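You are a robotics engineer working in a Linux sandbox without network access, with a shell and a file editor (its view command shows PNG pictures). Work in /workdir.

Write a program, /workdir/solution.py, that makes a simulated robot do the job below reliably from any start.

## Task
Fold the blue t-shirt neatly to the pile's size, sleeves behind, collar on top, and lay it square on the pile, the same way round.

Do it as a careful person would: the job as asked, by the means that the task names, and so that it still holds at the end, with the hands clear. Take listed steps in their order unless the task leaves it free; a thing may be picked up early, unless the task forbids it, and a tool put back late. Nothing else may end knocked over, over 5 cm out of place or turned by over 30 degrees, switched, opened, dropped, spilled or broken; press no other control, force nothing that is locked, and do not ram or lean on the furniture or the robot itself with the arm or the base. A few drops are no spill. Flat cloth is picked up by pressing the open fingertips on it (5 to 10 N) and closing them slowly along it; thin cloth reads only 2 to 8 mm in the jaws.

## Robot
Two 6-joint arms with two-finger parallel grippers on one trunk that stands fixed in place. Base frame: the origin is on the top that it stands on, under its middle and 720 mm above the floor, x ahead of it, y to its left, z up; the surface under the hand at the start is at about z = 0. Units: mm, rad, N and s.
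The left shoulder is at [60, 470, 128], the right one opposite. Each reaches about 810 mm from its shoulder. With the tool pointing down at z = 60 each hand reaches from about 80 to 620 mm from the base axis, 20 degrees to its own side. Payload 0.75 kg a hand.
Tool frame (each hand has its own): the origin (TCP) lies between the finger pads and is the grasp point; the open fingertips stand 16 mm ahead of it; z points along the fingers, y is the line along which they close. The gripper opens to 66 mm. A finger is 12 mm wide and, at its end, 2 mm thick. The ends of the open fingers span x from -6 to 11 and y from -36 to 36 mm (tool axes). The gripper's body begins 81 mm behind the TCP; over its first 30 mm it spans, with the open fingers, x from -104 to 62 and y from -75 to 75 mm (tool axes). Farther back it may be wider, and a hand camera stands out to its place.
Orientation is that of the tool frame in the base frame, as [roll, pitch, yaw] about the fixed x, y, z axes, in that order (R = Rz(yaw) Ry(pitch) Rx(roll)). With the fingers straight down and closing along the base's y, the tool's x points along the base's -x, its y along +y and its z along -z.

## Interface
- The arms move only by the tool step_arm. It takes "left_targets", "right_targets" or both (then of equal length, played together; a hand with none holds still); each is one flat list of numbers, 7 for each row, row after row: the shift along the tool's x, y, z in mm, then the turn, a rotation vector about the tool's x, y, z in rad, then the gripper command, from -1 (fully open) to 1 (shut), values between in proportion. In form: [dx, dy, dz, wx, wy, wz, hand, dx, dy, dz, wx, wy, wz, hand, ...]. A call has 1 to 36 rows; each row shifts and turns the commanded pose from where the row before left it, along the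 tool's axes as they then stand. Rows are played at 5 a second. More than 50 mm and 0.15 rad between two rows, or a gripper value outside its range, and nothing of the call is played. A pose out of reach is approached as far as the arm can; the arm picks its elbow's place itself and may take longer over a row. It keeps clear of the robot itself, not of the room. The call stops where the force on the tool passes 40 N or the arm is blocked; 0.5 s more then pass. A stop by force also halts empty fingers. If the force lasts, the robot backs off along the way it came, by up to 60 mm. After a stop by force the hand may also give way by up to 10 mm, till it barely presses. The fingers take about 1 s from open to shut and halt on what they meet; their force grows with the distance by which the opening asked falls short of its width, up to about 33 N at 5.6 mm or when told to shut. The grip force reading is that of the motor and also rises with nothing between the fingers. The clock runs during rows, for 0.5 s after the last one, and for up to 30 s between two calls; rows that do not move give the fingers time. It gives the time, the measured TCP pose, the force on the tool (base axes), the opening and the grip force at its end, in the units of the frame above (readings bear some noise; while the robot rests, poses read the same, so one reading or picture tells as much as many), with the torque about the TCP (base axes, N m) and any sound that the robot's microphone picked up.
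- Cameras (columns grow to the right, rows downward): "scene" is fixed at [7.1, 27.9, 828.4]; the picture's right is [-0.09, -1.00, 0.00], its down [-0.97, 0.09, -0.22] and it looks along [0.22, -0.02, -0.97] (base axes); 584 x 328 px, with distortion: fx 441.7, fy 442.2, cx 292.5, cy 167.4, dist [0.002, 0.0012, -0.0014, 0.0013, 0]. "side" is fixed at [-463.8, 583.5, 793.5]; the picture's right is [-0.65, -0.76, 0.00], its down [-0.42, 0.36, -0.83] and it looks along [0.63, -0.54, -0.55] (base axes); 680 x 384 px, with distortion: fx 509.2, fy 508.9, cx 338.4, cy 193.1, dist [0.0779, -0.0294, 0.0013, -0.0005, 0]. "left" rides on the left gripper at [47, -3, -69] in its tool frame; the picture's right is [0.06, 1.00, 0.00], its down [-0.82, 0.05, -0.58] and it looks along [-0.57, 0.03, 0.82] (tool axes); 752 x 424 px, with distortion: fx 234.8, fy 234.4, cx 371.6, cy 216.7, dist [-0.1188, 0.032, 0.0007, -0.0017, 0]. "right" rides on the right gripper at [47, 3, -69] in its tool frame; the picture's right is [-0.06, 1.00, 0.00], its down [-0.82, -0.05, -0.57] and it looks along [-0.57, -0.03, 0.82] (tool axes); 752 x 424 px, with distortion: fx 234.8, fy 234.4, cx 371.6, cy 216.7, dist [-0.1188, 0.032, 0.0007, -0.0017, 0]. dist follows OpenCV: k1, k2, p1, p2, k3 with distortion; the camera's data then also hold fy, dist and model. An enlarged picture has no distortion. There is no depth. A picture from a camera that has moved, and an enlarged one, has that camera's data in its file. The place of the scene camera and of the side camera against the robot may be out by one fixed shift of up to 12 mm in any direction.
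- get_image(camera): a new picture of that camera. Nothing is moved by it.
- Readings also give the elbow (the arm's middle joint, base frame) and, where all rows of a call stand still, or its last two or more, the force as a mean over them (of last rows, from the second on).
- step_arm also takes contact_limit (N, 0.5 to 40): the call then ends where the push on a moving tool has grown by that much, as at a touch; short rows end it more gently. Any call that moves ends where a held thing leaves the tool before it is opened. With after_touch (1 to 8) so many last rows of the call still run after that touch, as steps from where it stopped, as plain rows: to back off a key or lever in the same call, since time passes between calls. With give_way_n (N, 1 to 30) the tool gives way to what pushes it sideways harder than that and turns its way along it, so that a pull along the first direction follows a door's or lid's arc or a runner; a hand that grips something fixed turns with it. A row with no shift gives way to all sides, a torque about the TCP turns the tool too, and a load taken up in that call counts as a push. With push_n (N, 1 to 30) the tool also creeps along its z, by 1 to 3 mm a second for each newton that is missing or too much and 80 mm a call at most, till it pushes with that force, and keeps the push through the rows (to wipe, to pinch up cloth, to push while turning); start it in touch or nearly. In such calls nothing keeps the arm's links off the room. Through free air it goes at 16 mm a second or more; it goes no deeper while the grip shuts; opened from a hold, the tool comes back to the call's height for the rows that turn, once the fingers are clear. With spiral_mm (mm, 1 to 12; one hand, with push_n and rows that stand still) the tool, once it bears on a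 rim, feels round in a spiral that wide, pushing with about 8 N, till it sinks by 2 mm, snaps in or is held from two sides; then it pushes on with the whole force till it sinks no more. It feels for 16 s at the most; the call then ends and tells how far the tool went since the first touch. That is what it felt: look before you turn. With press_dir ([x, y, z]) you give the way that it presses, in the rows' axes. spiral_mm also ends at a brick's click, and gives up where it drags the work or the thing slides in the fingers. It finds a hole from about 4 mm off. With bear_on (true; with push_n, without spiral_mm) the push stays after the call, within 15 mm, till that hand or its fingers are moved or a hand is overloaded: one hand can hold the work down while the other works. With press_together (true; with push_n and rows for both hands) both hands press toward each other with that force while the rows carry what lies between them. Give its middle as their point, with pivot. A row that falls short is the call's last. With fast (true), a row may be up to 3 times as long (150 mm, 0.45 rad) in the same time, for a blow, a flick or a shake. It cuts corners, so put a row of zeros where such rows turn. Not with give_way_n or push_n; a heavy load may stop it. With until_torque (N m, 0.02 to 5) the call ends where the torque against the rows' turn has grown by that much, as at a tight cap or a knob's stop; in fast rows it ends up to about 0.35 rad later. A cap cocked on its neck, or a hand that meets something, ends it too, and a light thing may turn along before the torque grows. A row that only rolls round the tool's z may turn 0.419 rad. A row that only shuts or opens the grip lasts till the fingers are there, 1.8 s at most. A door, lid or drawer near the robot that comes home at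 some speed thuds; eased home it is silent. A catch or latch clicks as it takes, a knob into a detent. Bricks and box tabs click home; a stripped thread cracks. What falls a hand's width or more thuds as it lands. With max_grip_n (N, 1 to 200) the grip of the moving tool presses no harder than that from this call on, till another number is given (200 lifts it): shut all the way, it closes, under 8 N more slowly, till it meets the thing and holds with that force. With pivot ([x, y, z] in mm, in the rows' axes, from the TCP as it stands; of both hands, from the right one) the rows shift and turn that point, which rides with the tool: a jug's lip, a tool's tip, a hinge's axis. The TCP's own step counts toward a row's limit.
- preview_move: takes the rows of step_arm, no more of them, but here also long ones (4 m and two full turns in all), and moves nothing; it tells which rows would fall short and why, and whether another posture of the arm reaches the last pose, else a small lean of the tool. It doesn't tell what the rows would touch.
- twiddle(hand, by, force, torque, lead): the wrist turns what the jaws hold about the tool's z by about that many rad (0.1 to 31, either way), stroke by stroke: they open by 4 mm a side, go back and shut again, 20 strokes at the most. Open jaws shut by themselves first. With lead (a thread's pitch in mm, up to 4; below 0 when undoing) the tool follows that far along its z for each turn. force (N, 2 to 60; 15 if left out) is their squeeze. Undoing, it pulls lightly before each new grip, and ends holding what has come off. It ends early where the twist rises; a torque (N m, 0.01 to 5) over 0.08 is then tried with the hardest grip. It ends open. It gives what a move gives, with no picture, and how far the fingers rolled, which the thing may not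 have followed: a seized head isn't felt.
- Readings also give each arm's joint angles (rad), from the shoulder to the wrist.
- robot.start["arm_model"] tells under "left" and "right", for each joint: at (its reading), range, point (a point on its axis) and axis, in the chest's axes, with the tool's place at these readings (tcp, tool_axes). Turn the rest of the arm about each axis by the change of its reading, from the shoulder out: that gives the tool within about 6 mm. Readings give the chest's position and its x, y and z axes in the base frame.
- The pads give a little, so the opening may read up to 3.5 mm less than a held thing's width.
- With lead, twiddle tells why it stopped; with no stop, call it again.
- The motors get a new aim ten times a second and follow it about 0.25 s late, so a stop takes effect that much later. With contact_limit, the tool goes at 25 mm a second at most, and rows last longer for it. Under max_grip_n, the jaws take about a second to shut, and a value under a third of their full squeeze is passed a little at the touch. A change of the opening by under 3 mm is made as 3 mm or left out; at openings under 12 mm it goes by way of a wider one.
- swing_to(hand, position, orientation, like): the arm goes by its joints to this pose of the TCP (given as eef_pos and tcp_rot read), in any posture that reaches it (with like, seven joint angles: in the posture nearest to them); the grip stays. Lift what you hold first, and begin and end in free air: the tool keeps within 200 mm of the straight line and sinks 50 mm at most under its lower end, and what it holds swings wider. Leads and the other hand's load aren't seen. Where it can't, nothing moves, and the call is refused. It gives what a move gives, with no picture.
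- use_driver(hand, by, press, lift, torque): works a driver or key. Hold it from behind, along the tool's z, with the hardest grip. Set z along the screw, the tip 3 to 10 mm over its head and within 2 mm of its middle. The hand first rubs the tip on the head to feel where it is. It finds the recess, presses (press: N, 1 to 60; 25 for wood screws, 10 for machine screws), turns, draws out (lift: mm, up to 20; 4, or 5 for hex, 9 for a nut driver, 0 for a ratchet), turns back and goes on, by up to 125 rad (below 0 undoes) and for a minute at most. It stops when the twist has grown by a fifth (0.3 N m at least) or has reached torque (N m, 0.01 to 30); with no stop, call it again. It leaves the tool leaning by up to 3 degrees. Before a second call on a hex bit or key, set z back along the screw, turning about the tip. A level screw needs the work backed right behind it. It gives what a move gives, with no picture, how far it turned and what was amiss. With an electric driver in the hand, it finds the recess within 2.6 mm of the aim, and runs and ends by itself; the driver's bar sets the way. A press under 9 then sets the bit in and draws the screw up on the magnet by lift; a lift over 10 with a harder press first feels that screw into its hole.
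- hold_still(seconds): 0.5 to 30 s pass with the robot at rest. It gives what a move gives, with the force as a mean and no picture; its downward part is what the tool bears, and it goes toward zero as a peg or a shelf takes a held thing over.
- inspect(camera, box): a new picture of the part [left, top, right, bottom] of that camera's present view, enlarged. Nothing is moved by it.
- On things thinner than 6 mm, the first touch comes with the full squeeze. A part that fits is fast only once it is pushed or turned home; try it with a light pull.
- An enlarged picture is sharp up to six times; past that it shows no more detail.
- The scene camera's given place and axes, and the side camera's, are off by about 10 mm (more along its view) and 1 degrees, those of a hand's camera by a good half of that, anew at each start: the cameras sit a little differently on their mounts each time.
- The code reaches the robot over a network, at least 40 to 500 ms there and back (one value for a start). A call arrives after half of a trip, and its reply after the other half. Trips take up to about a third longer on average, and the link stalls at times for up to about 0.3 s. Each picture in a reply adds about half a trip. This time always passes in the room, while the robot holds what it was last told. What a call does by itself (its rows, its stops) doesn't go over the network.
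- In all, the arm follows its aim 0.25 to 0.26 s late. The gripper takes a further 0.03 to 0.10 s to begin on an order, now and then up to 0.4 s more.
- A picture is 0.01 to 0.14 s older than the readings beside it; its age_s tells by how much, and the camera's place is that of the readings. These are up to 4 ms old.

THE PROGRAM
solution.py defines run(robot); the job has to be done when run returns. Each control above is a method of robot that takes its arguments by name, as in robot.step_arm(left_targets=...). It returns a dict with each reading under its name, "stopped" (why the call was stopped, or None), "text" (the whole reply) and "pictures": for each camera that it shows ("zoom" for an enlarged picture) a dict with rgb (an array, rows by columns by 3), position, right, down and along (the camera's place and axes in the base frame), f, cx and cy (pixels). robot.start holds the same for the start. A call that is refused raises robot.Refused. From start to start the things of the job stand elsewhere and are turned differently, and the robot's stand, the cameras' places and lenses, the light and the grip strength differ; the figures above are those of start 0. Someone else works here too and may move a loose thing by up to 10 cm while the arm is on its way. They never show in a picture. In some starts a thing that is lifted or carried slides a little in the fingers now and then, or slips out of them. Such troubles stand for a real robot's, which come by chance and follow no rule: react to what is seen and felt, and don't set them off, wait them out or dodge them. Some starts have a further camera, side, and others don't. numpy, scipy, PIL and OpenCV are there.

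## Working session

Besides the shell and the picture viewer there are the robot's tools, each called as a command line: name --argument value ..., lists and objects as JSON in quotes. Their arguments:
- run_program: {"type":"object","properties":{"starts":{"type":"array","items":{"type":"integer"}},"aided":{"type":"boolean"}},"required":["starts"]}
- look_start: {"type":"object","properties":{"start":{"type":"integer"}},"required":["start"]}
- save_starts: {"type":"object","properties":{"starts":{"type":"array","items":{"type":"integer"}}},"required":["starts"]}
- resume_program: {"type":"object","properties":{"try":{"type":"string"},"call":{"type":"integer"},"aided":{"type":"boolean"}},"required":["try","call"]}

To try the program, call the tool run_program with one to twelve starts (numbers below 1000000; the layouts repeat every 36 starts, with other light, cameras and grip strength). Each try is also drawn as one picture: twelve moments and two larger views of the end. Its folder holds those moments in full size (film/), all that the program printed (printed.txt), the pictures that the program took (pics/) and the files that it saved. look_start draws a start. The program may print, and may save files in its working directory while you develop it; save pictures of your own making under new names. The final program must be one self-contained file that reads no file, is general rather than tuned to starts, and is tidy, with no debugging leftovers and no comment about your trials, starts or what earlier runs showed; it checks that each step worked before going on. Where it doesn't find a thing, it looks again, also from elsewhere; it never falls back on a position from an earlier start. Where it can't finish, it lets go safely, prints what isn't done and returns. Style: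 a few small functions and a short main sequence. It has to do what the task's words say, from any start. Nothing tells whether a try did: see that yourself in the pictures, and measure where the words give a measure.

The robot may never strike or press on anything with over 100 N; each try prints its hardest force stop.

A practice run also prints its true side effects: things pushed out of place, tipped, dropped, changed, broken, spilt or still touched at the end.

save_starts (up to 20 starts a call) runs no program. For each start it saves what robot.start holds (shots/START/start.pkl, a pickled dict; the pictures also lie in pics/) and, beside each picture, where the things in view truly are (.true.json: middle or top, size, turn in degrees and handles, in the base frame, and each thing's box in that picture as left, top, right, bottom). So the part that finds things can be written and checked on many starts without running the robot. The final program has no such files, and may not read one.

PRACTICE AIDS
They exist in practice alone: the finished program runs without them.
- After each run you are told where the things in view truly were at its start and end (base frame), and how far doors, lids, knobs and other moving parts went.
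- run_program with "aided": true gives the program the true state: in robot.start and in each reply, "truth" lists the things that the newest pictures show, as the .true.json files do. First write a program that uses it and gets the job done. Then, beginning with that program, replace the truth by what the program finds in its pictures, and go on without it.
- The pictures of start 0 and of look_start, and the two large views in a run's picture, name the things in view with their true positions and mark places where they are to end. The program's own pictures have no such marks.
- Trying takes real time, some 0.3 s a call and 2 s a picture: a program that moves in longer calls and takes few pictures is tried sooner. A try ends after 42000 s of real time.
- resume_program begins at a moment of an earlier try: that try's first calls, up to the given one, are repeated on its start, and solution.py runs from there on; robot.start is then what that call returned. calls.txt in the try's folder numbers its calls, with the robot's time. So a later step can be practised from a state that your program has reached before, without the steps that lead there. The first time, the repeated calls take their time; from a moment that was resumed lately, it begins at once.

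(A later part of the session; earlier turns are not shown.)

View /workdir/view/a.png

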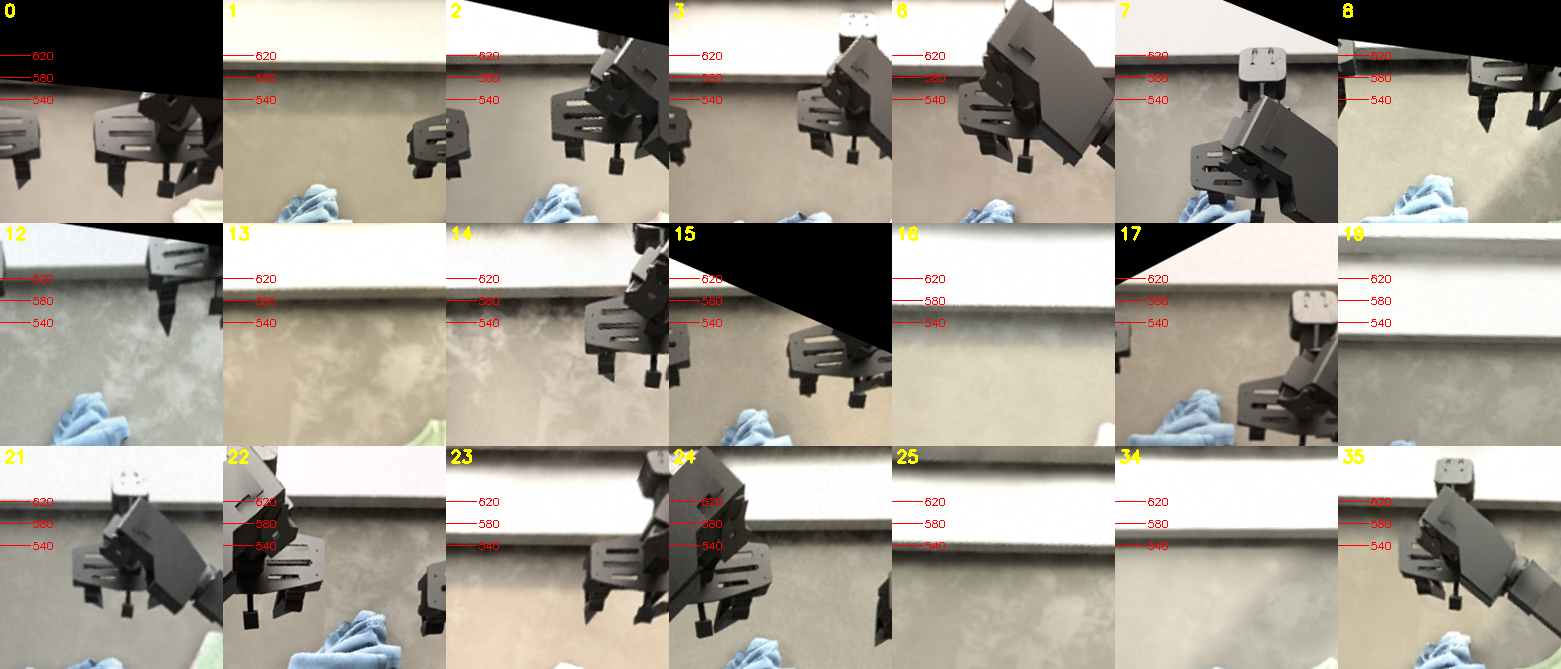

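```bash
cd /workdir/dev; cat core.py
```

```text
"""Fold the crumpled blue t-shirt and lay it on the pile.

The shirt is lifted by its cuffs and spread, taken again at the hem and at a shoulder, laid down
to and fro so that both sides and sleeves fold behind, picked up across its middle and laid doubled
on the pile. Lengths are in mm and angles in rad, in the base frame unless a Frame is named.
"""
from collections import namedtuple
from contextlib import suppress

import cv2
import numpy as np
from scipy.ndimage import binary_dilation, binary_erosion, binary_fill_holes
from scipy.spatial.transform import Rotation

HANDS = ("left", "right")
SIDE = {"left": 1, "right": -1}
ARM_ROOT = {hand: np.array([60.0, 470 * SIDE[hand], 128]) for hand in HANDS}
REACH = 778
OPEN, SHUT, KEEP = 66, 0, np.nan

# The spread shirt: u across from its middle, v from the collar down to the hem.
HALF_SHIRT = [(0, 8), (30, 6), (53, 0), (140, 43), (247, 100), (199, 180), (157, 171), (157, 422)]
SHIRT = HALF_SHIRT + [(-u, v) for u, v in HALF_SHIRT[::-1]]
STRIP_WIDTH, FOLDED_LENGTH = 182, 222
HALF, LEAN, MORE, JAWS, WIDER, SKEW = 57, 0.59, 0.2, 62, 3, 0.3

# The crumpled shirt from above: u runs from the cuff at one end to the cuff at the other.
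HEAP = [(238, 22), (208, 51), (195, 46), (148, 56), (112, 73), (85, 61), (61, 70), (38, 52), (37, 13),
        (25, 5), (5, 4), (-6, -18), (8, -29), (11, -38), (-7, -83), (17, -107), (44, -97), (61, -103),
        (133, -69), (161, -84), (189, -60), (196, -46), (249, -22)]

# A place to pinch: its point on an outline, the way that the hand faces there, the hand's lean and opening,
# the part of the outline (middle, half size) by which it is found, and how far (mm, rad) it may be from a guess.
Grip = namedtuple("Grip", "name outline point facing lean jaws spot size doubt z")
CUFFS = (Grip("the first cuff", HEAP, (8, -14), (1, 0), 0.3, 50, (8, -14), (90, 100), (110, 0.15), 18),
         Grip("the second cuff", HEAP, (230, -10), (-1, 0), 0.3, 44, (230, -10), (90, 100), (110, 0.15), 8))
HEM = Grip("the hem", SHIRT, (96, 401), (0, -1), 0.25, 60, (130, 415), (85, 60), (75, 0.6), 5)
SHOULDER = Grip("the shoulder", SHIRT, (96, 36), (0, 1), 0.2, 46, (62, 8), (80, 50), (36, 0.2), 6)

# The rim of the pile's top (u, v from its middle toward the collar, z); its print is a hole in the outline.
HALF_RIM = [(0, 95, 30), (19, 96, 31), (37, 100, 32), (52, 104, 31), (64, 94, 33), (79, 89, 33), (90, 82, 33),
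            (89, 44, 37), (87, 0, 39), (85, -55, 38), (83, -92, 36), (77, -104, 33), (54, -108, 33), (0, -112, 32)]
RIM = np.array(HALF_RIM + [(-u, v, z) for u, v, z in HALF_RIM[-2::-1]], float)
HALF_PILE = [corner[:2] for corner in HALF_RIM] + [(0, -69), (21, -60), (30, -39), (21, -18), (0, -9)]
PILE = HALF_PILE + [(-u, v) for u, v in HALF_PILE[::-1]]
PILE_SIZE, RIM_LEVEL, PILE_TOP = (189, 224), 35, 42

# Views of the pile for the hand beside it and for the other: distance, slant outward and sideways, turn of the hand.
NEAR_VIEWS = [(340, 0, 0, 0), (200, 0, 0.2, -1.8), (200, -0.15, 0, 0), (200, 0, -0.25, 1.8), (340, 0, -0.2, 1.8)]
FAR_VIEWS = [(340, 0.65, -0.3, -1.8), (340, 0.9, 0, 0), (200, 0.9, -0.3, 0), (200, 0.65, 0, 1.5), (340, 0.6, 0, 1.8)]

# By how much each joint and two tilts of the tool are usually misread.
USUAL_OFFSETS = np.radians([0.9, 0.25, 0.3, 2.3, 2.3, 2.5, 0.5, 0.5])


class Trouble(Exception):
    """A step has not worked and the job cannot go on."""


# ---------------------------------------------------------------- geometry

def unit(angle):
    return np.array([np.cos(angle), np.sin(angle)])


def heading(vector):
    return np.arctan2(vector[1], vector[0])


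def left_of(vector):
    return np.array([-vector[1], vector[0]])


def wrap(angle, around=0.0, period=2 * np.pi):
    return around + (angle - around + period / 2) % period - period / 2


class Frame:
    """Axes on the table with v along angle; u lies to its right, or to its left if flip is -1."""

    def __init__(self, origin, angle, flip=1):
        self.origin, self.angle, self.flip = np.array(origin, float), angle, flip
        self.v = unit(angle)
        self.u = -flip * left_of(self.v)

    def at(self, points):
        return self.origin + np.asarray(points, float) @ [self.u, self.v]

    def inside(self, xy):
        return (np.asarray(xy) - self.origin) @ np.transpose([self.u, self.v])

    def pinned(self, point, xy, turn=0.0):
        """This frame turned and shifted so that its own point comes to lie at xy."""
        angle = self.angle + turn
        return Frame(xy - Frame((0, 0), angle, self.flip).at(point), angle, self.flip)


# ---------------------------------------------------------------- arms

def aim(xy=(KEEP, KEEP), z=KEEP, yaw=KEEP, lean=(KEEP, KEEP), jaws=KEEP):
    """A goal for one hand. It faces along yaw, closes across that, and its fingers tilt toward lean."""
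    return np.array([*xy, z, yaw, *lean, jaws], float)


def tilt(lean):
    return Rotation.from_rotvec(np.asarray(lean) @ [[0, -1, 0], [1, 0, 0]])


def orientation(lean, yaw):
    return tilt(lean) * Rotation.from_euler("yz", [np.pi, yaw])


def posture(hand, wrists):
    """For each place of the wrist: the upper arm's angle from upright and the forearm's direction."""
    arm = wrists - ARM_ROOT[hand]
    length, level = np.linalg.norm(arm, axis=1), np.linalg.norm(arm[:, :2], axis=1)
    slope, bend = np.arctan2(level, arm[:, 2]), np.arccos(np.minimum(length / 606, 1))
    return slope - bend, np.c_[arm[:, :2] * (np.sin(slope + bend) / level)[:, None], np.cos(slope + bend)]


def joints(hand, position, rotation):
    """Points and axes of the arm's six joints at a tool pose, and of two tilts of the tool itself."""
    root, (tool_x, tool_y, fingers) = ARM_ROOT[hand], rotation.apply(np.eye(3))
    wrist, tips = position - 200 * fingers, position + 16 * fingers
    forearm = posture(hand, wrist[None])[1][0]
    across = (*left_of(unit(heading(wrist - root))), 0)
    axes = np.array([(0, 0, 1), across, across, forearm, np.cross(forearm, fingers), fingers, tool_x, tool_y])
    points = np.array([root, root, wrist - 300 * forearm, wrist, wrist, wrist, tips, tips])
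    return points, axes / np.linalg.norm(axes, axis=1)[:, None]


def joint_angles(hand, position, rotation):
    """The angles of the joints that carry weight, in the order of joints()."""
    fingers = rotation.apply([0, 0, 1])
    wrist = position - 200 * fingers
    (upper_arm,), (forearm,) = posture(hand, wrist[None])
    elbow, pitch = np.arccos(forearm[2]) - upper_arm, np.arccos(forearm @ fingers)
    return np.array([heading(wrist - ARM_ROOT[hand]), upper_arm, elbow, 0, pitch, 0, 0, 0])


def trailing(angles):
    """How far each joint trails its command, going back and going forth; the shoulder's way back is against the load."""
    reach = np.sin(angles[1]) + np.sin(angles[1] + angles[2])
    return np.radians([[-0.1, -0.1 - 0.42 * reach ** 2, -0.7, 0, -0.4, 0, 0, 0], [0.1, 0.5, 0.3, 0, 0.2, 0, 0, 0]])


def displaced(hand, pose, offsets):
    """The tool pose that results when the joints are turned by small offsets."""
    (position, rotation), (points, axes) = pose, joints(hand, *pose)
    turns = axes * offsets[:, None]
    return position + np.cross(turns, position - points).sum(0), Rotation.from_rotvec(turns.sum(0)) * rotation


def from_pole(points):
    """The distance from the axis of the camera pole, which leans back between the arms."""
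    return np.hypot(points[..., 0] + np.interp(points[..., 2], [55, 425], [0, 117]), points[..., 1])


def strain(hand, goal, leans):
    """How far each lean is from what the arm can do at a goal without meeting its own stand."""
    root, out = ARM_ROOT[hand], goal[:2] - ARM_ROOT[hand][:2]
    wrist, body, bulge = (goal[:3] + tilt(leans).apply((*ahead * unit(goal[3]), up))
                          for ahead, up in ((0, 200), (24, 69), (37, 56)))
    (upper_arm, forearm), fingers = posture(hand, wrist), (goal[:3] - wrist) / 200
    most_lean = np.interp(np.linalg.norm(out), [120, 160, 205, 260], [0.05, 0.42, 0.7, 2])
    excess = [np.linalg.norm(wrist - root, axis=1) - 596, 300 * (upper_arm - 1.39),
              200 * (np.cos(2.08) - (forearm * fingers).sum(1)), 200 * (leans @ unit(heading(out)) - most_lean),
              175 - np.linalg.norm(bulge - (*root[:2], 61), axis=1), 124 - from_pole(body),
              86 - from_pole(wrist - forearm * np.arange(0, 200, 40)[:, None, None]).min(0)]
    return np.maximum(excess, 0).sum(0)


def nearest_lean(hand, goal):
    """The goal's lean, or the nearest one that the arm can take; the fingers go level only if they must."""
    lean = goal[4:6]
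    if strain(hand, goal, lean[None])[0] > 0:
        for spacing in (0.1, 0.01):
            leans = lean + spacing * np.mgrid[-16:17, -16:17].reshape(2, -1).T
            change, flat = np.linalg.norm(leans - goal[4:6], axis=1), np.linalg.norm(leans, axis=1) - 1.3
            lean = leans[np.argmin(strain(hand, goal, leans) + change + 4 * np.maximum(flat, 0))]
    return lean


def into_reach(hand, xy):
    """The least shift that brings a place within the hand's reach."""
    back = ARM_ROOT[hand][:2] - xy
    return back * max(0, 1 - REACH / np.linalg.norm(back))


def tool_pose(hand, goal):
    return goal[:3], orientation(nearest_lean(hand, goal), goal[3])


def levelled(hand, goal):
    """The goal turned so that the hand faces the way it has to lean, which keeps both fingertips level."""
    lean = nearest_lean(hand, goal)
    return aim(goal[:2], goal[2], heading(lean), lean, goal[6])


class Arms:
    """Moves the hands through goals. The readings and the commands sent differ from the truth by the joints' offsets."""

    def __init__(self, robot):
        self.robot, self.readings = robot, robot.start
        self.goal, self.sent, self.angles, self.lead = {}, {}, {}, {}
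        self.offsets, self.mounts = {hand: np.zeros(8) for hand in HANDS}, {hand: [] for hand in HANDS}
        for hand in HANDS:
            self.take_measured(hand, self.opening(hand))

    def read_pose(self, hand):
        return np.array(self.readings[hand + "_eef_pos"]), Rotation.from_euler("xyz", self.readings[hand + "_tcp_rot"])

    def pose(self, hand):
        return displaced(hand, self.read_pose(hand), self.offsets[hand])

    def opening(self, hand):
        return self.readings[hand + "_gripper_width"]

    def holds(self, hand):
        return 1 < self.opening(hand) < 15

    def take_measured(self, hand, jaws):
        self.sent[hand], (position, rotation) = self.read_pose(hand), self.pose(hand)
        self.angles[hand], self.lead[hand] = joint_angles(hand, position, rotation), np.zeros(8)
        fingers = rotation.apply([0, 0, 1])
        lean = unit(heading(fingers)) * np.arccos(np.clip(-fingers[2], -1, 1))
        yaw = heading((tilt(lean).inv() * rotation).apply([-1, 0, 0]))
        self.goal[hand] = aim(position[:2], position[2], wrap(yaw, heading(position - ARM_ROOT[hand])), lean, jaws)

    def command(self, hand, goal):
        """The pose to send for a goal: it allows for the offsets and leads each joint the way that it moves."""
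        pose = tool_pose(hand, goal)
        angles = joint_angles(hand, *pose)
        self.lead[hand] = np.clip(self.lead[hand] + 4 * wrap(angles - self.angles[hand]), *trailing(angles))
        self.angles[hand] = angles
        return displaced(hand, pose, self.lead[hand] - self.offsets[hand])

    def true_up(self, hand):
        """Make the next move good what the hand has sagged; in height alone if the cloth may be pulling at it."""
        position, rotation = displaced(hand, self.read_pose(hand), self.lead[hand])
        if self.goal[hand][6] == SHUT:
            position[:2], rotation = self.sent[hand][0][:2], self.sent[hand][1]
        self.sent[hand] = position, rotation

    def plan(self, leg, hands, step):
        """Rows that lead the hands to the goals of one leg, each with the pose where it ends."""
        start = dict(self.goal)
        for hand in set(hands) & set(leg):
            goal = self.goal[hand] = np.where(np.isnan(leg[hand]), start[hand], leg[hand])
            goal[:2] += into_reach(hand, goal[:2])
            goal[3] = wrap(goal[3], heading(goal[:2] - ARM_ROOT[hand][:2]))
        ways = {hand: self.goal[hand] - start[hand] for hand in hands}
        count = max(max(np.linalg.norm(way[:3]) / leg.get("step", step), np.linalg.norm(way[3:6]) / 0.13)
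                    for way in ways.values())
        for share in np.linspace(0, 1, max(int(np.ceil(count)), leg.get("rows", 1)) + 1)[1:]:
            poses = {hand: self.command(hand, start[hand] + ways[hand] * share) for hand in hands}
            steps = {hand: (poses[hand][0] - self.sent[hand][0], (self.sent[hand][1].inv() * poses[hand][1]).as_rotvec())
                     for hand in hands}
            parts = 1 + int(max(max(np.linalg.norm(shift) / 49.5, np.linalg.norm(turn) / 0.149)
                                for shift, turn in steps.values()))
            for _ in range(parts):
                row = {}
                for hand, (shift, turn) in steps.items():
                    position, rotation = self.sent[hand]
                    row[hand] = [*rotation.inv().apply(shift / parts), *turn / parts,
                                 np.clip(1 - self.goal[hand][6] / 33, -1, 1)]
                    self.sent[hand] = position + shift / parts, rotation * Rotation.from_rotvec(turn / parts)
                yield row, dict(self.sent)

    def move(self, *legs, step=45, **options):
        """Play legs like {hand: aim(...)}; a leg may also name its "step" in mm or its least number of "rows"."""
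        hands = [hand for hand in HANDS if any(hand in leg for leg in legs)]
        rows = [row for leg in legs for row in self.plan(leg, hands, step)]
        for first in range(0, len(rows), 36):
            batch = rows[first:first + 36]
            targets = {hand + "_targets": [float(x) for row, _ in batch for x in row[hand]] for hand in hands}
            self.readings = self.robot.step_arm(**targets, **options)
            short = max(np.linalg.norm(self.read_pose(hand)[0] - batch[-1][1][hand][0]) for hand in hands) > 55
            if self.readings["stopped"] or short:
                for hand in hands:
                    self.take_measured(hand, self.goal[hand][6])
                raise Trouble(self.readings["stopped"] or "an arm fell short of its goal")
        for hand in hands:
            self.true_up(hand)

    def set_jaws(self, openings, **options):
        """Move the fingers in a row of their own, which lasts till they are there."""
        self.move({hand: aim() for hand in openings}, {hand: aim(jaws=jaws) for hand, jaws in openings.items()}, **options)

    def rise(self, hands, z):
        low = [hand for hand in hands if self.goal[hand][2] < z]
        if low:
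            self.move({hand: aim(z=z) for hand in low})

    def park(self, hands=HANDS):
        self.rise(hands, 170)
        self.move({hand: aim((215, 370 * SIDE[hand]), 320, -SIDE[hand] * np.pi / 2, (0, -0.22 * SIDE[hand]), OPEN)
< truncated lines 299-485 >
...e({hand: aim(point + (32 - 0.21 * height) * facing, max(z + height, arms.goal[hand][2]),
                         heading(facing), (0, 0), OPEN)}, {hand: aim(z=z + height)})
    return View(arms, hand, colour, z)


def middle_across(arms, hand, point, along, height=60):
    """The middle of the folded shirt beside point, its width there and the view."""
    view = look_down(arms, hand, point, along, blue, 8, height)
    left, right = (edge(view, point, side * left_of(along)) for side in (1, -1))
    return point + left_of(along) * (left - right) / 2, left + right, view


def find_end(arms, hand, tip, out):
    """The middle of the folded shirt's end that points along out."""
    for height in (140, 75):
        middle, _, view = middle_across(arms, hand, tip - 35 * out, out, height)
        tip = middle + out * (edge(view, middle - 30 * out, out) - 30)
    return tip


def find_heap(arms):
    for name in ("scene", *HANDS):
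        heap, score = fit(View(arms, name, blue, 12), HEAP, Frame((100, 0), np.pi / 2), (120, -15), (190, 150), 300, np.pi, 4)
        if score > 0.5:
            return heap
    raise Trouble("the crumpled shirt was not found")


def fit_pile(view, frame, reach, span):
    return fit(view, PILE, frame, (0, 0), (170, 190), reach, span, 4)


def look_at_pile(arms, hand, pile, distance, outward, sideways, turn, colour=pale, z=RIM_LEVEL):
    out = unit(heading(pile.origin - ARM_ROOT[hand][:2]))
    yaw = heading(out) + turn * SIDE[hand]
    lean = outward * out + sideways * SIDE[hand] * left_of(out) - 0.19 * unit(yaw)
    tcp = (*pile.origin, RIM_LEVEL) - orientation(lean, yaw).apply((47 - 0.19 * distance, 0, 0.98 * distance - 69))
    arms.move({hand: aim(tcp[:2], tcp[2], yaw, lean, OPEN)})
    return View(arms, hand, colour, z)


def near_and_far(pile):
    return HANDS if pile.origin[1] > 0 else HANDS[::-1]


def rim_equations(view, seen, pile):
    """What each clear bit of the rim tells: its factors for the arm's offsets and the pile's x, y and turn, and its gap."""
    bits = [(a + (b - a) * share, left_of(unit(heading(b - a)))) for a, b in zip(RIM, RIM[1:])
            for share in np.linspace(0, 1, 2 * int(np.linalg.norm(b - a) / 12) + 1)[1::2]]
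    (rim, outward), steps = map(np.array, zip(*bits)), np.arange(-12, 12.1, 0.5)
    sums = np.cumsum(view(seen.at(rim[:, None, :2] + outward[:, None] * (steps[:, None] - 0.25))), 1)
    found = np.c_[seen.at(rim[:, :2] + outward * steps[sums.argmax(1), None]), [view.z] * len(rim)]
    rim, outward, rays = np.c_[pile.at(rim[:, :2]), rim[:, 2]], outward @ [pile.u, pile.v], found - view.camera["position"]
    normals = np.c_[outward, -(rays[:, :2] * outward).sum(1) / rays[:, 2]]
    shifts = [np.cross(axis, found - point) for point, axis in zip(*joints(view.name, *view.read_pose))]
    shifts += [(-1, 0, 0), (0, -1, 0), np.cross(rim - (*pile.origin, 0), (0, 0, 1)), rim - found]
    clear = (sums.max(1) - np.maximum(sums[:, -1], 0) > 6) & (normals[:, 2] > 0)
    return np.transpose([(normals * shift).sum(1) for shift in shifts])[clear]


def adjust(arms, pile, fits):
    """Alter the joints' offsets and the pile's place so that the fits of all views agree, outliers apart."""
    rows = []
    for view, seen in fits:
        own = rim_equations(view, seen, pile)
        rows.append(np.c_[own[:, :8] * (view.name == "left"), own[:, :8] * (view.name == "right"), own[:, 8:]])
    factors, gaps = np.vstack(rows)[:, :-1], np.vstack(rows)[:, -1]
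    stiffness = np.diag((4 / np.r_[USUAL_OFFSETS, USUAL_OFFSETS, 100, 100, 1]) ** 2)
    pull, weights = stiffness @ np.r_[arms.offsets["left"], arms.offsets["right"], 0, 0, 0], 1
    for _ in range(10):
        change = np.linalg.solve(factors.T * weights @ factors + stiffness, factors.T * weights @ gaps - pull)
        weights = 1 / (1 + ((gaps - factors @ change) / 2.5) ** 2)
    arms.offsets = {"left": arms.offsets["left"] + change[:8], "right": arms.offsets["right"] + change[8:16]}
    return Frame(pile.origin + change[16:18], pile.angle + change[18])


def reconcile(arms, views, pile):
    """The pile's place by all views, which also settle which end is the collar."""
    pile = max(pile, Frame(pile.origin, pile.angle + np.pi), key=lambda end: sum(fit_pile(v, end, 90, 0.25)[1] for v in views))
    for doubt in ((90, 0.25), (30, 0.1), (8, 0)):
        fits = [(view, *fit_pile(view, pile, *doubt)) for view in views]
        pile = adjust(arms, pile, [(view, seen) for view, seen, score in fits if score > 0.2])
        for view in views:
            view.place_camera(arms)
    return pile


def survey(arms, pile):
    """Look at the pile from many postures of both arms; this gives its place and the offsets of their joints."""
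    views = []
    for hand, plan in zip(near_and_far(pile), (NEAR_VIEWS, FAR_VIEWS)):
        views += [look_at_pile(arms, hand, pile, *how) for how in plan]
        arms.park([hand])
    return reconcile(arms, views, pile)


def pile_guesses(arms):
    """Likely places of the pile as the parked hands and the scene camera see them, the best first."""
    fits = [fit_pile(View(arms, name, pale, RIM_LEVEL), Frame((200, 230 * side), 0), 140, np.pi)
            for hand, side in SIDE.items() for name in (hand, "scene")]
    return [frame for frame, _ in sorted(fits, key=lambda found: -found[1])]


def find_pile(arms):
    for guess in pile_guesses(arms):
        hand = near_and_far(guess)[0]
        pile, score = fit_pile(look_at_pile(arms, hand, guess, *NEAR_VIEWS[0]), guess, 120, np.pi)
        if score > 0.33:
            return survey(arms, pile)
        arms.park([hand])
    raise Trouble("the pile was not found")


def check_pile(arms, pile):
    """The pile's place, found anew if it has been moved."""
    hand = near_and_far(pile)[0]
    seen, score = fit_pile(look_at_pile(arms, hand, pile, *NEAR_VIEWS[0]), pile, 120, 0.5)
    arms.park([hand])
    stayed = score > 0.25 and np.abs(pile.inside(seen.at(RIM[:, :2])) - RIM[:, :2]).max() < 13
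    return pile if stayed else find_pile(arms)


# ---------------------------------------------------------------- folding

def take(arms, frame, thickness=1, **grips):
    goals = {hand: home_in(arms, hand, grip, frame) for hand, grip in grips.items()}
    arms.pinch(goals, " and ".join(grip.name for grip in grips.values()), thickness)


def spread(arms, way):
    """Let the shirt hang by its cuffs and lay it face up with the hem toward x * way; the left hand lets go."""
    x, y, early, last = (330, 68, (-48, -44), 175) if way > 0 else (160, 130, (40, 10), 140)

    def hold(back, half, z, lean, **pace):
        return dict({hand: aim((x - way * back, y + side * half), z, -side * np.pi / 2, (0, -side * lean))
                     for hand, side in SIDE.items()}, **pace)
    arms.carry(dict({hand: aim(z=100) for hand in HANDS}, step=30), hold(way * (x - 270), 160, 280, 0.5),
               hold(way * (x - 270), 215, 420, 0.6))
    arms.carry(hold(early[0], 220, 415, 0.6), hold(early[1], 228, 365, 0.5, step=25), hold(0, 228, 320, 0.4, step=15))
    left_x = max(190, x - 225 * way)
    arms.carry(hold(90, 228, 260, 0.4),
               dict(left=aim((left_x, y + 228), last, lean=(0, -0.3)), right=aim((max(135, x - 225 * way), y - 228), last)),
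               dict(left=aim((left_x, y + 210), 150 if way > 0 else 70)))
    arms.let_go(["left"])
    arms.move(dict(left=aim((280, y + 170), 300, jaws=OPEN)))
    return Frame((0, 0), np.pi / 2 * (1 - way), way).pinned(HEM.point, (315, -42) if way > 0 else (162, 56))


def lay_collar(arms, way):
    """Hang the shirt by cuff and hem and lay its collar part flat; the right hand lets go."""
    y, cuff = (-200, (180, 120)) if way > 0 else (0, (160, 105))

    def spot(ahead, left):
        return 282 + way * ahead, y + left
    arms.carry(dict(left=aim(z=100), right=aim(z=200), step=30),
               dict(left=aim((270 + 40 * way, y + 170), 400, -np.pi / 2 * (1 + way / 2), (0, -0.3)),
                    right=aim((270 - 40 * way, y - 70), 300, np.pi / 2 * (1 + way / 2), (0, 0.2))),
               dict(left=aim(spot(-70, 215), 530, -np.pi / 2, (0, 0)), right=aim(spot(-70, -90), 430, np.pi / 2 * (1 + way), (0, 0))),
               dict(left=aim(spot(-165, 198), 480), right=aim(spot(-160, -120), 405), step=25))
    arms.carry(dict(left=aim(spot(-140, 216), 365), right=aim(spot(-130, -100), 290)),
               dict(left=aim(spot(-20, 360), 150), right=aim(spot(*cuff), 70)), step=35)
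    arms.let_go(["right"])
    return Frame((0, 0), np.pi / 2 + 0.3 * way, way).pinned(SHOULDER.point, spot(80, 44))


def free_place(pile, way):
    """Where the long folded strip can lie clear of the pile, in reach of both hands."""
    angle, middle, shift = (1.47, (287, -85), (0, -1)) if way > 0 else (2.1, (290, 55), (0.3, 1))
    rim = pile.at(square(1, 0.2).reshape(-1, 2) * (95, 112))
    for distance in range(0, 200, 5):
        strip = Frame((0, 0), angle, way).pinned((0, 211), middle + distance * np.array(shift))
        if (np.abs(strip.inside(rim) - (0, 211)) > (139, 223)).any(1).all():
            return strip
    raise Trouble("there is no room beside the pile")


def landing_errors(arms, strip):
    """For each hand: how much farther along u than usual the first side's edge has come to lie."""
    usual = {"right": (40, 112), "left": (-42, 400)}
    return {hand: np.clip(edge(View(arms, hand, blue, 3), strip.at((u - 35, v)), strip.u, 70) - 35, -24, 16)
            for hand, (u, v) in usual.items()}


def fold_sides(arms, strip):
    """Hang the shirt by one side and lay it down to and fro, so that both sides come to lie under it.
    The way back is suited to where the first side has landed."""
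    errors = dict.fromkeys(HANDS, 0)

    def hold(u, z, lean=0.0, **pace):
        """The wider pinch at the hem has used up more cloth, so that hand keeps nearer to where the cloth lands."""
        places = {"right": (u, SHOULDER.point[1] - 3, z), "left": (u - 14 * lean, HEM.point[1] + 3, z - 10 + 20 * lean)}
        goals = {}
        for hand, (u, v, z) in places.items():
            facing = -strip.v * SIDE[hand]
            goals[hand] = aim(strip.at((u + 1.2 * errors[hand], v)), z * (1 + errors[hand] / 380), heading(facing),
                              0.15 * facing - lean * strip.u)
        return dict(goals, **pace)
    y = arms.goal["left"][1]
    arms.carry(dict(left=aim(z=200), right=aim(z=100), step=30),
               dict(left=aim((280, y - 12), 390, -np.pi / 2, (0, -0.2)), right=aim((280, y - 382), 390, np.pi / 2, (0, 0.2))),
               hold(119, 369))
    arms.carry(hold(119, 369, rows=3), hold(15, 304), step=30)
    arms.carry(hold(-85, 226), hold(-116, 191), step=30)
    errors = landing_errors(arms, strip)
    print("errors", errors)
    arms.carry(hold(-119, 187), hold(-99, 177), hold(-62, 152, 0.1), hold(-8, 120, 0.3), hold(32, 90, 0.5), step=25)
    arms.carry(hold(65, 54, 0.5), hold(80, 26, 0.5, step=12), step=25)
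    arms.let_go(HANDS, away=strip.u * 12)


def measure_strip(arms, strip):
    """The strip's frame with its origin where it is to be doubled."""
    collar = find_end(arms, "right", strip.at((0, 4)), -strip.v)
    arms.park(["right"])
    hem = find_end(arms, "left", strip.at((0, 422)), strip.v)
    if abs(np.linalg.norm(hem - collar) - 422) > 70:
        raise Trouble("the shirt does not lie flat with its sides folded")
    along = unit(heading(hem - collar))
    expected = collar + along * (FOLDED_LENGTH - 6)
    middle, width, _ = middle_across(arms, "left", expected, along)
    arms.park(["left"])
    return Frame(middle if abs(width - STRIP_WIDTH) < 30 else expected, heading(-along))


def astride(frame, v, z, way, lean, half=0, **pace):
    """Goals for both hands, facing each other across the v axis of frame and shifted together into reach.
    The near hand leans less than the far one, unless it has to make room for it."""
    half = half or HALF
    places = {hand: frame.at((half * way * side - 5, v)) for hand, side in SIDE.items()}
    shift = sum(into_reach(hand, place) for hand, place in places.items())
    (near, far), inward = HANDS[::int(way)], frame.u
    far_goal = aim(places[far] + shift, z, heading(inward), inward * (lean + SKEW))
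    near_lean = max(lean - SKEW, 2 * LEAN - nearest_lean(far, far_goal) @ inward)
    return dict({near: aim(places[near] + shift, z, heading(-inward), -inward * near_lean), far: far_goal}, **pace)


def lay_on_pile(arms, fold, pile):
    """Lift the strip across its middle, so that it hangs doubled, and lay it down from the collar on."""
    way = -np.sign(pile.v[0])
    arms.move(astride(fold, 0, 200, way, LEAN), astride(fold, 0, 80, way, LEAN))
    arms.pinch({hand: np.r_[goal[:6], JAWS] for hand, goal in astride(fold, 0, 45, way, LEAN).items()}, "the strip", 3.9, 9, 0)
    high, start = PILE_TOP + FOLDED_LENGTH + 25, pile.at((0, 158))
    lifted = fold.at((0, 110 if way < 0 else 0))
    turn = wrap(pile.angle - fold.angle)
    arms.carry(astride(fold, 10, 90, way, LEAN, step=25),
               *[astride(Frame(lifted + (start - lifted) * share, fold.angle + turn * share), 0, high, way,
                         LEAN + MORE * share, HALF + WIDER * share) for share in np.linspace(0, 1, 5)], step=30)
    arms.carry_exactly(*[astride(pile, v, PILE_TOP + z, way, LEAN + MORE, HALF + WIDER, rows=3)
                         for v, z in ((156, 222), (141, 209), (80, 177), (-19, 86), (-75, 40), (-94, 27))], step=25)
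    arms.let_go(HANDS, away=-pile.v * 15)


def check_result(arms, pile):
    """Look at the folded shirt from above and compare its edges with the pile's."""
    arms.park()
    view = look_at_pile(arms, near_and_far(pile)[0], pile, *NEAR_VIEWS[0], blue, PILE_TOP + 15)
    sides = [[edge(view, pile.at((0, v)), side * pile.u) - PILE_SIZE[0] / 2 for side in (-1, 1)] for v in (-70, 0, 60)]
    ends = [edge(view, pile.origin, side * pile.v) - PILE_SIZE[1] / 2 for side in (-1, 1)]
    gaps = np.vstack([sides, ends])
    print("gaps", gaps.tolist())
    if max(np.abs(gaps).max(), np.abs(gaps.sum(1)).max()) > 25:
        raise Trouble("the shirt does not lie within 25 mm of the pile's size and edges")


def fold_shirt(arms):
    arms.park()
    pile = find_pile(arms)
    heap = find_heap(arms)
    way = -np.sign(heap.u[1])
    take(arms, heap, left=CUFFS[int(way < 0)], right=CUFFS[int(way > 0)])
    take(arms, spread(arms, way), thickness=2.65, left=HEM)
    take(arms, lay_collar(arms, way), right=SHOULDER)
    strip = free_place(pile, way)
    fold_sides(arms, strip)
    fold = measure_strip(arms, strip)
    pile = check_pile(arms, pile)
    lay_on_pile(arms, fold, pile)
    check_result(arms, pile)


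def run(robot):
    arms = Arms(robot)
    try:
        fold_shirt(arms)
    except (Trouble, robot.Refused) as trouble:
        print("Not done:", trouble)
        with suppress(Trouble, robot.Refused):
            arms.put_down()
    with suppress(Trouble, robot.Refused):
        arms.park()
```

```bash
cd /workdir; ls dev; ls runs | tail -15
```

```text
c1.py
c2.py
c3.py
c4.py
c5.py
cf.py
core.py
core_v1.py
core_v2.py
core_v3.py
core_v4.py
core_v5.py
core_v6.py
dry.sh
e10.py
e11.py
e12.py
e2.py
e3.py
e4.py
e5.py
e6.py
e7.py
e8.py
e9.py
endv.py
er.py
exa.py
exb.py
f1.py
fake.py
first.py
fl.py
fr.py
fr2.py
g1.py
g2.py
g3.py
g4.py
g5.py
geo.py
ghost.py
grips.py
gv.py
gw.py
h1.py
h2.py
hv.py
k1.py
k10.py
k2.py
k3.py
k4.py
k5.py
k6.py
k7.py
k8.py
k9.py
kin.py
lay.py
ld.py
leans.py
lib0.py
lib1.py
ly.py
m1.py
m2.py
mk.py
mounts.pkl
o1.py
o2.py
o3.py
of.py
off.py
oldblue.py
p1.py
pm.py
probe.py
probe2.py
pt.py
q1.py
q10.py
q2.py
q3.py
q4.py
q5.py
q6.py
q7.py
q8.py
q9.py
r1.py
real.py
ref.pkl
see.py
seg.py
sf.py
sheet.py
show.py
sl.py
spy.py
stv.py
sv.py
sw.py
t1.py
t2.py
t3.py
t4.py
t5.py
tops.py
tp.py
wv.py
026_start4
026_start5
026_start7
027_start12
027_start13
027_start2
027_start20
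027_start23
027_start25
027_start26
027_start29
027_start33
027_start5
027_start7
027_start9
```

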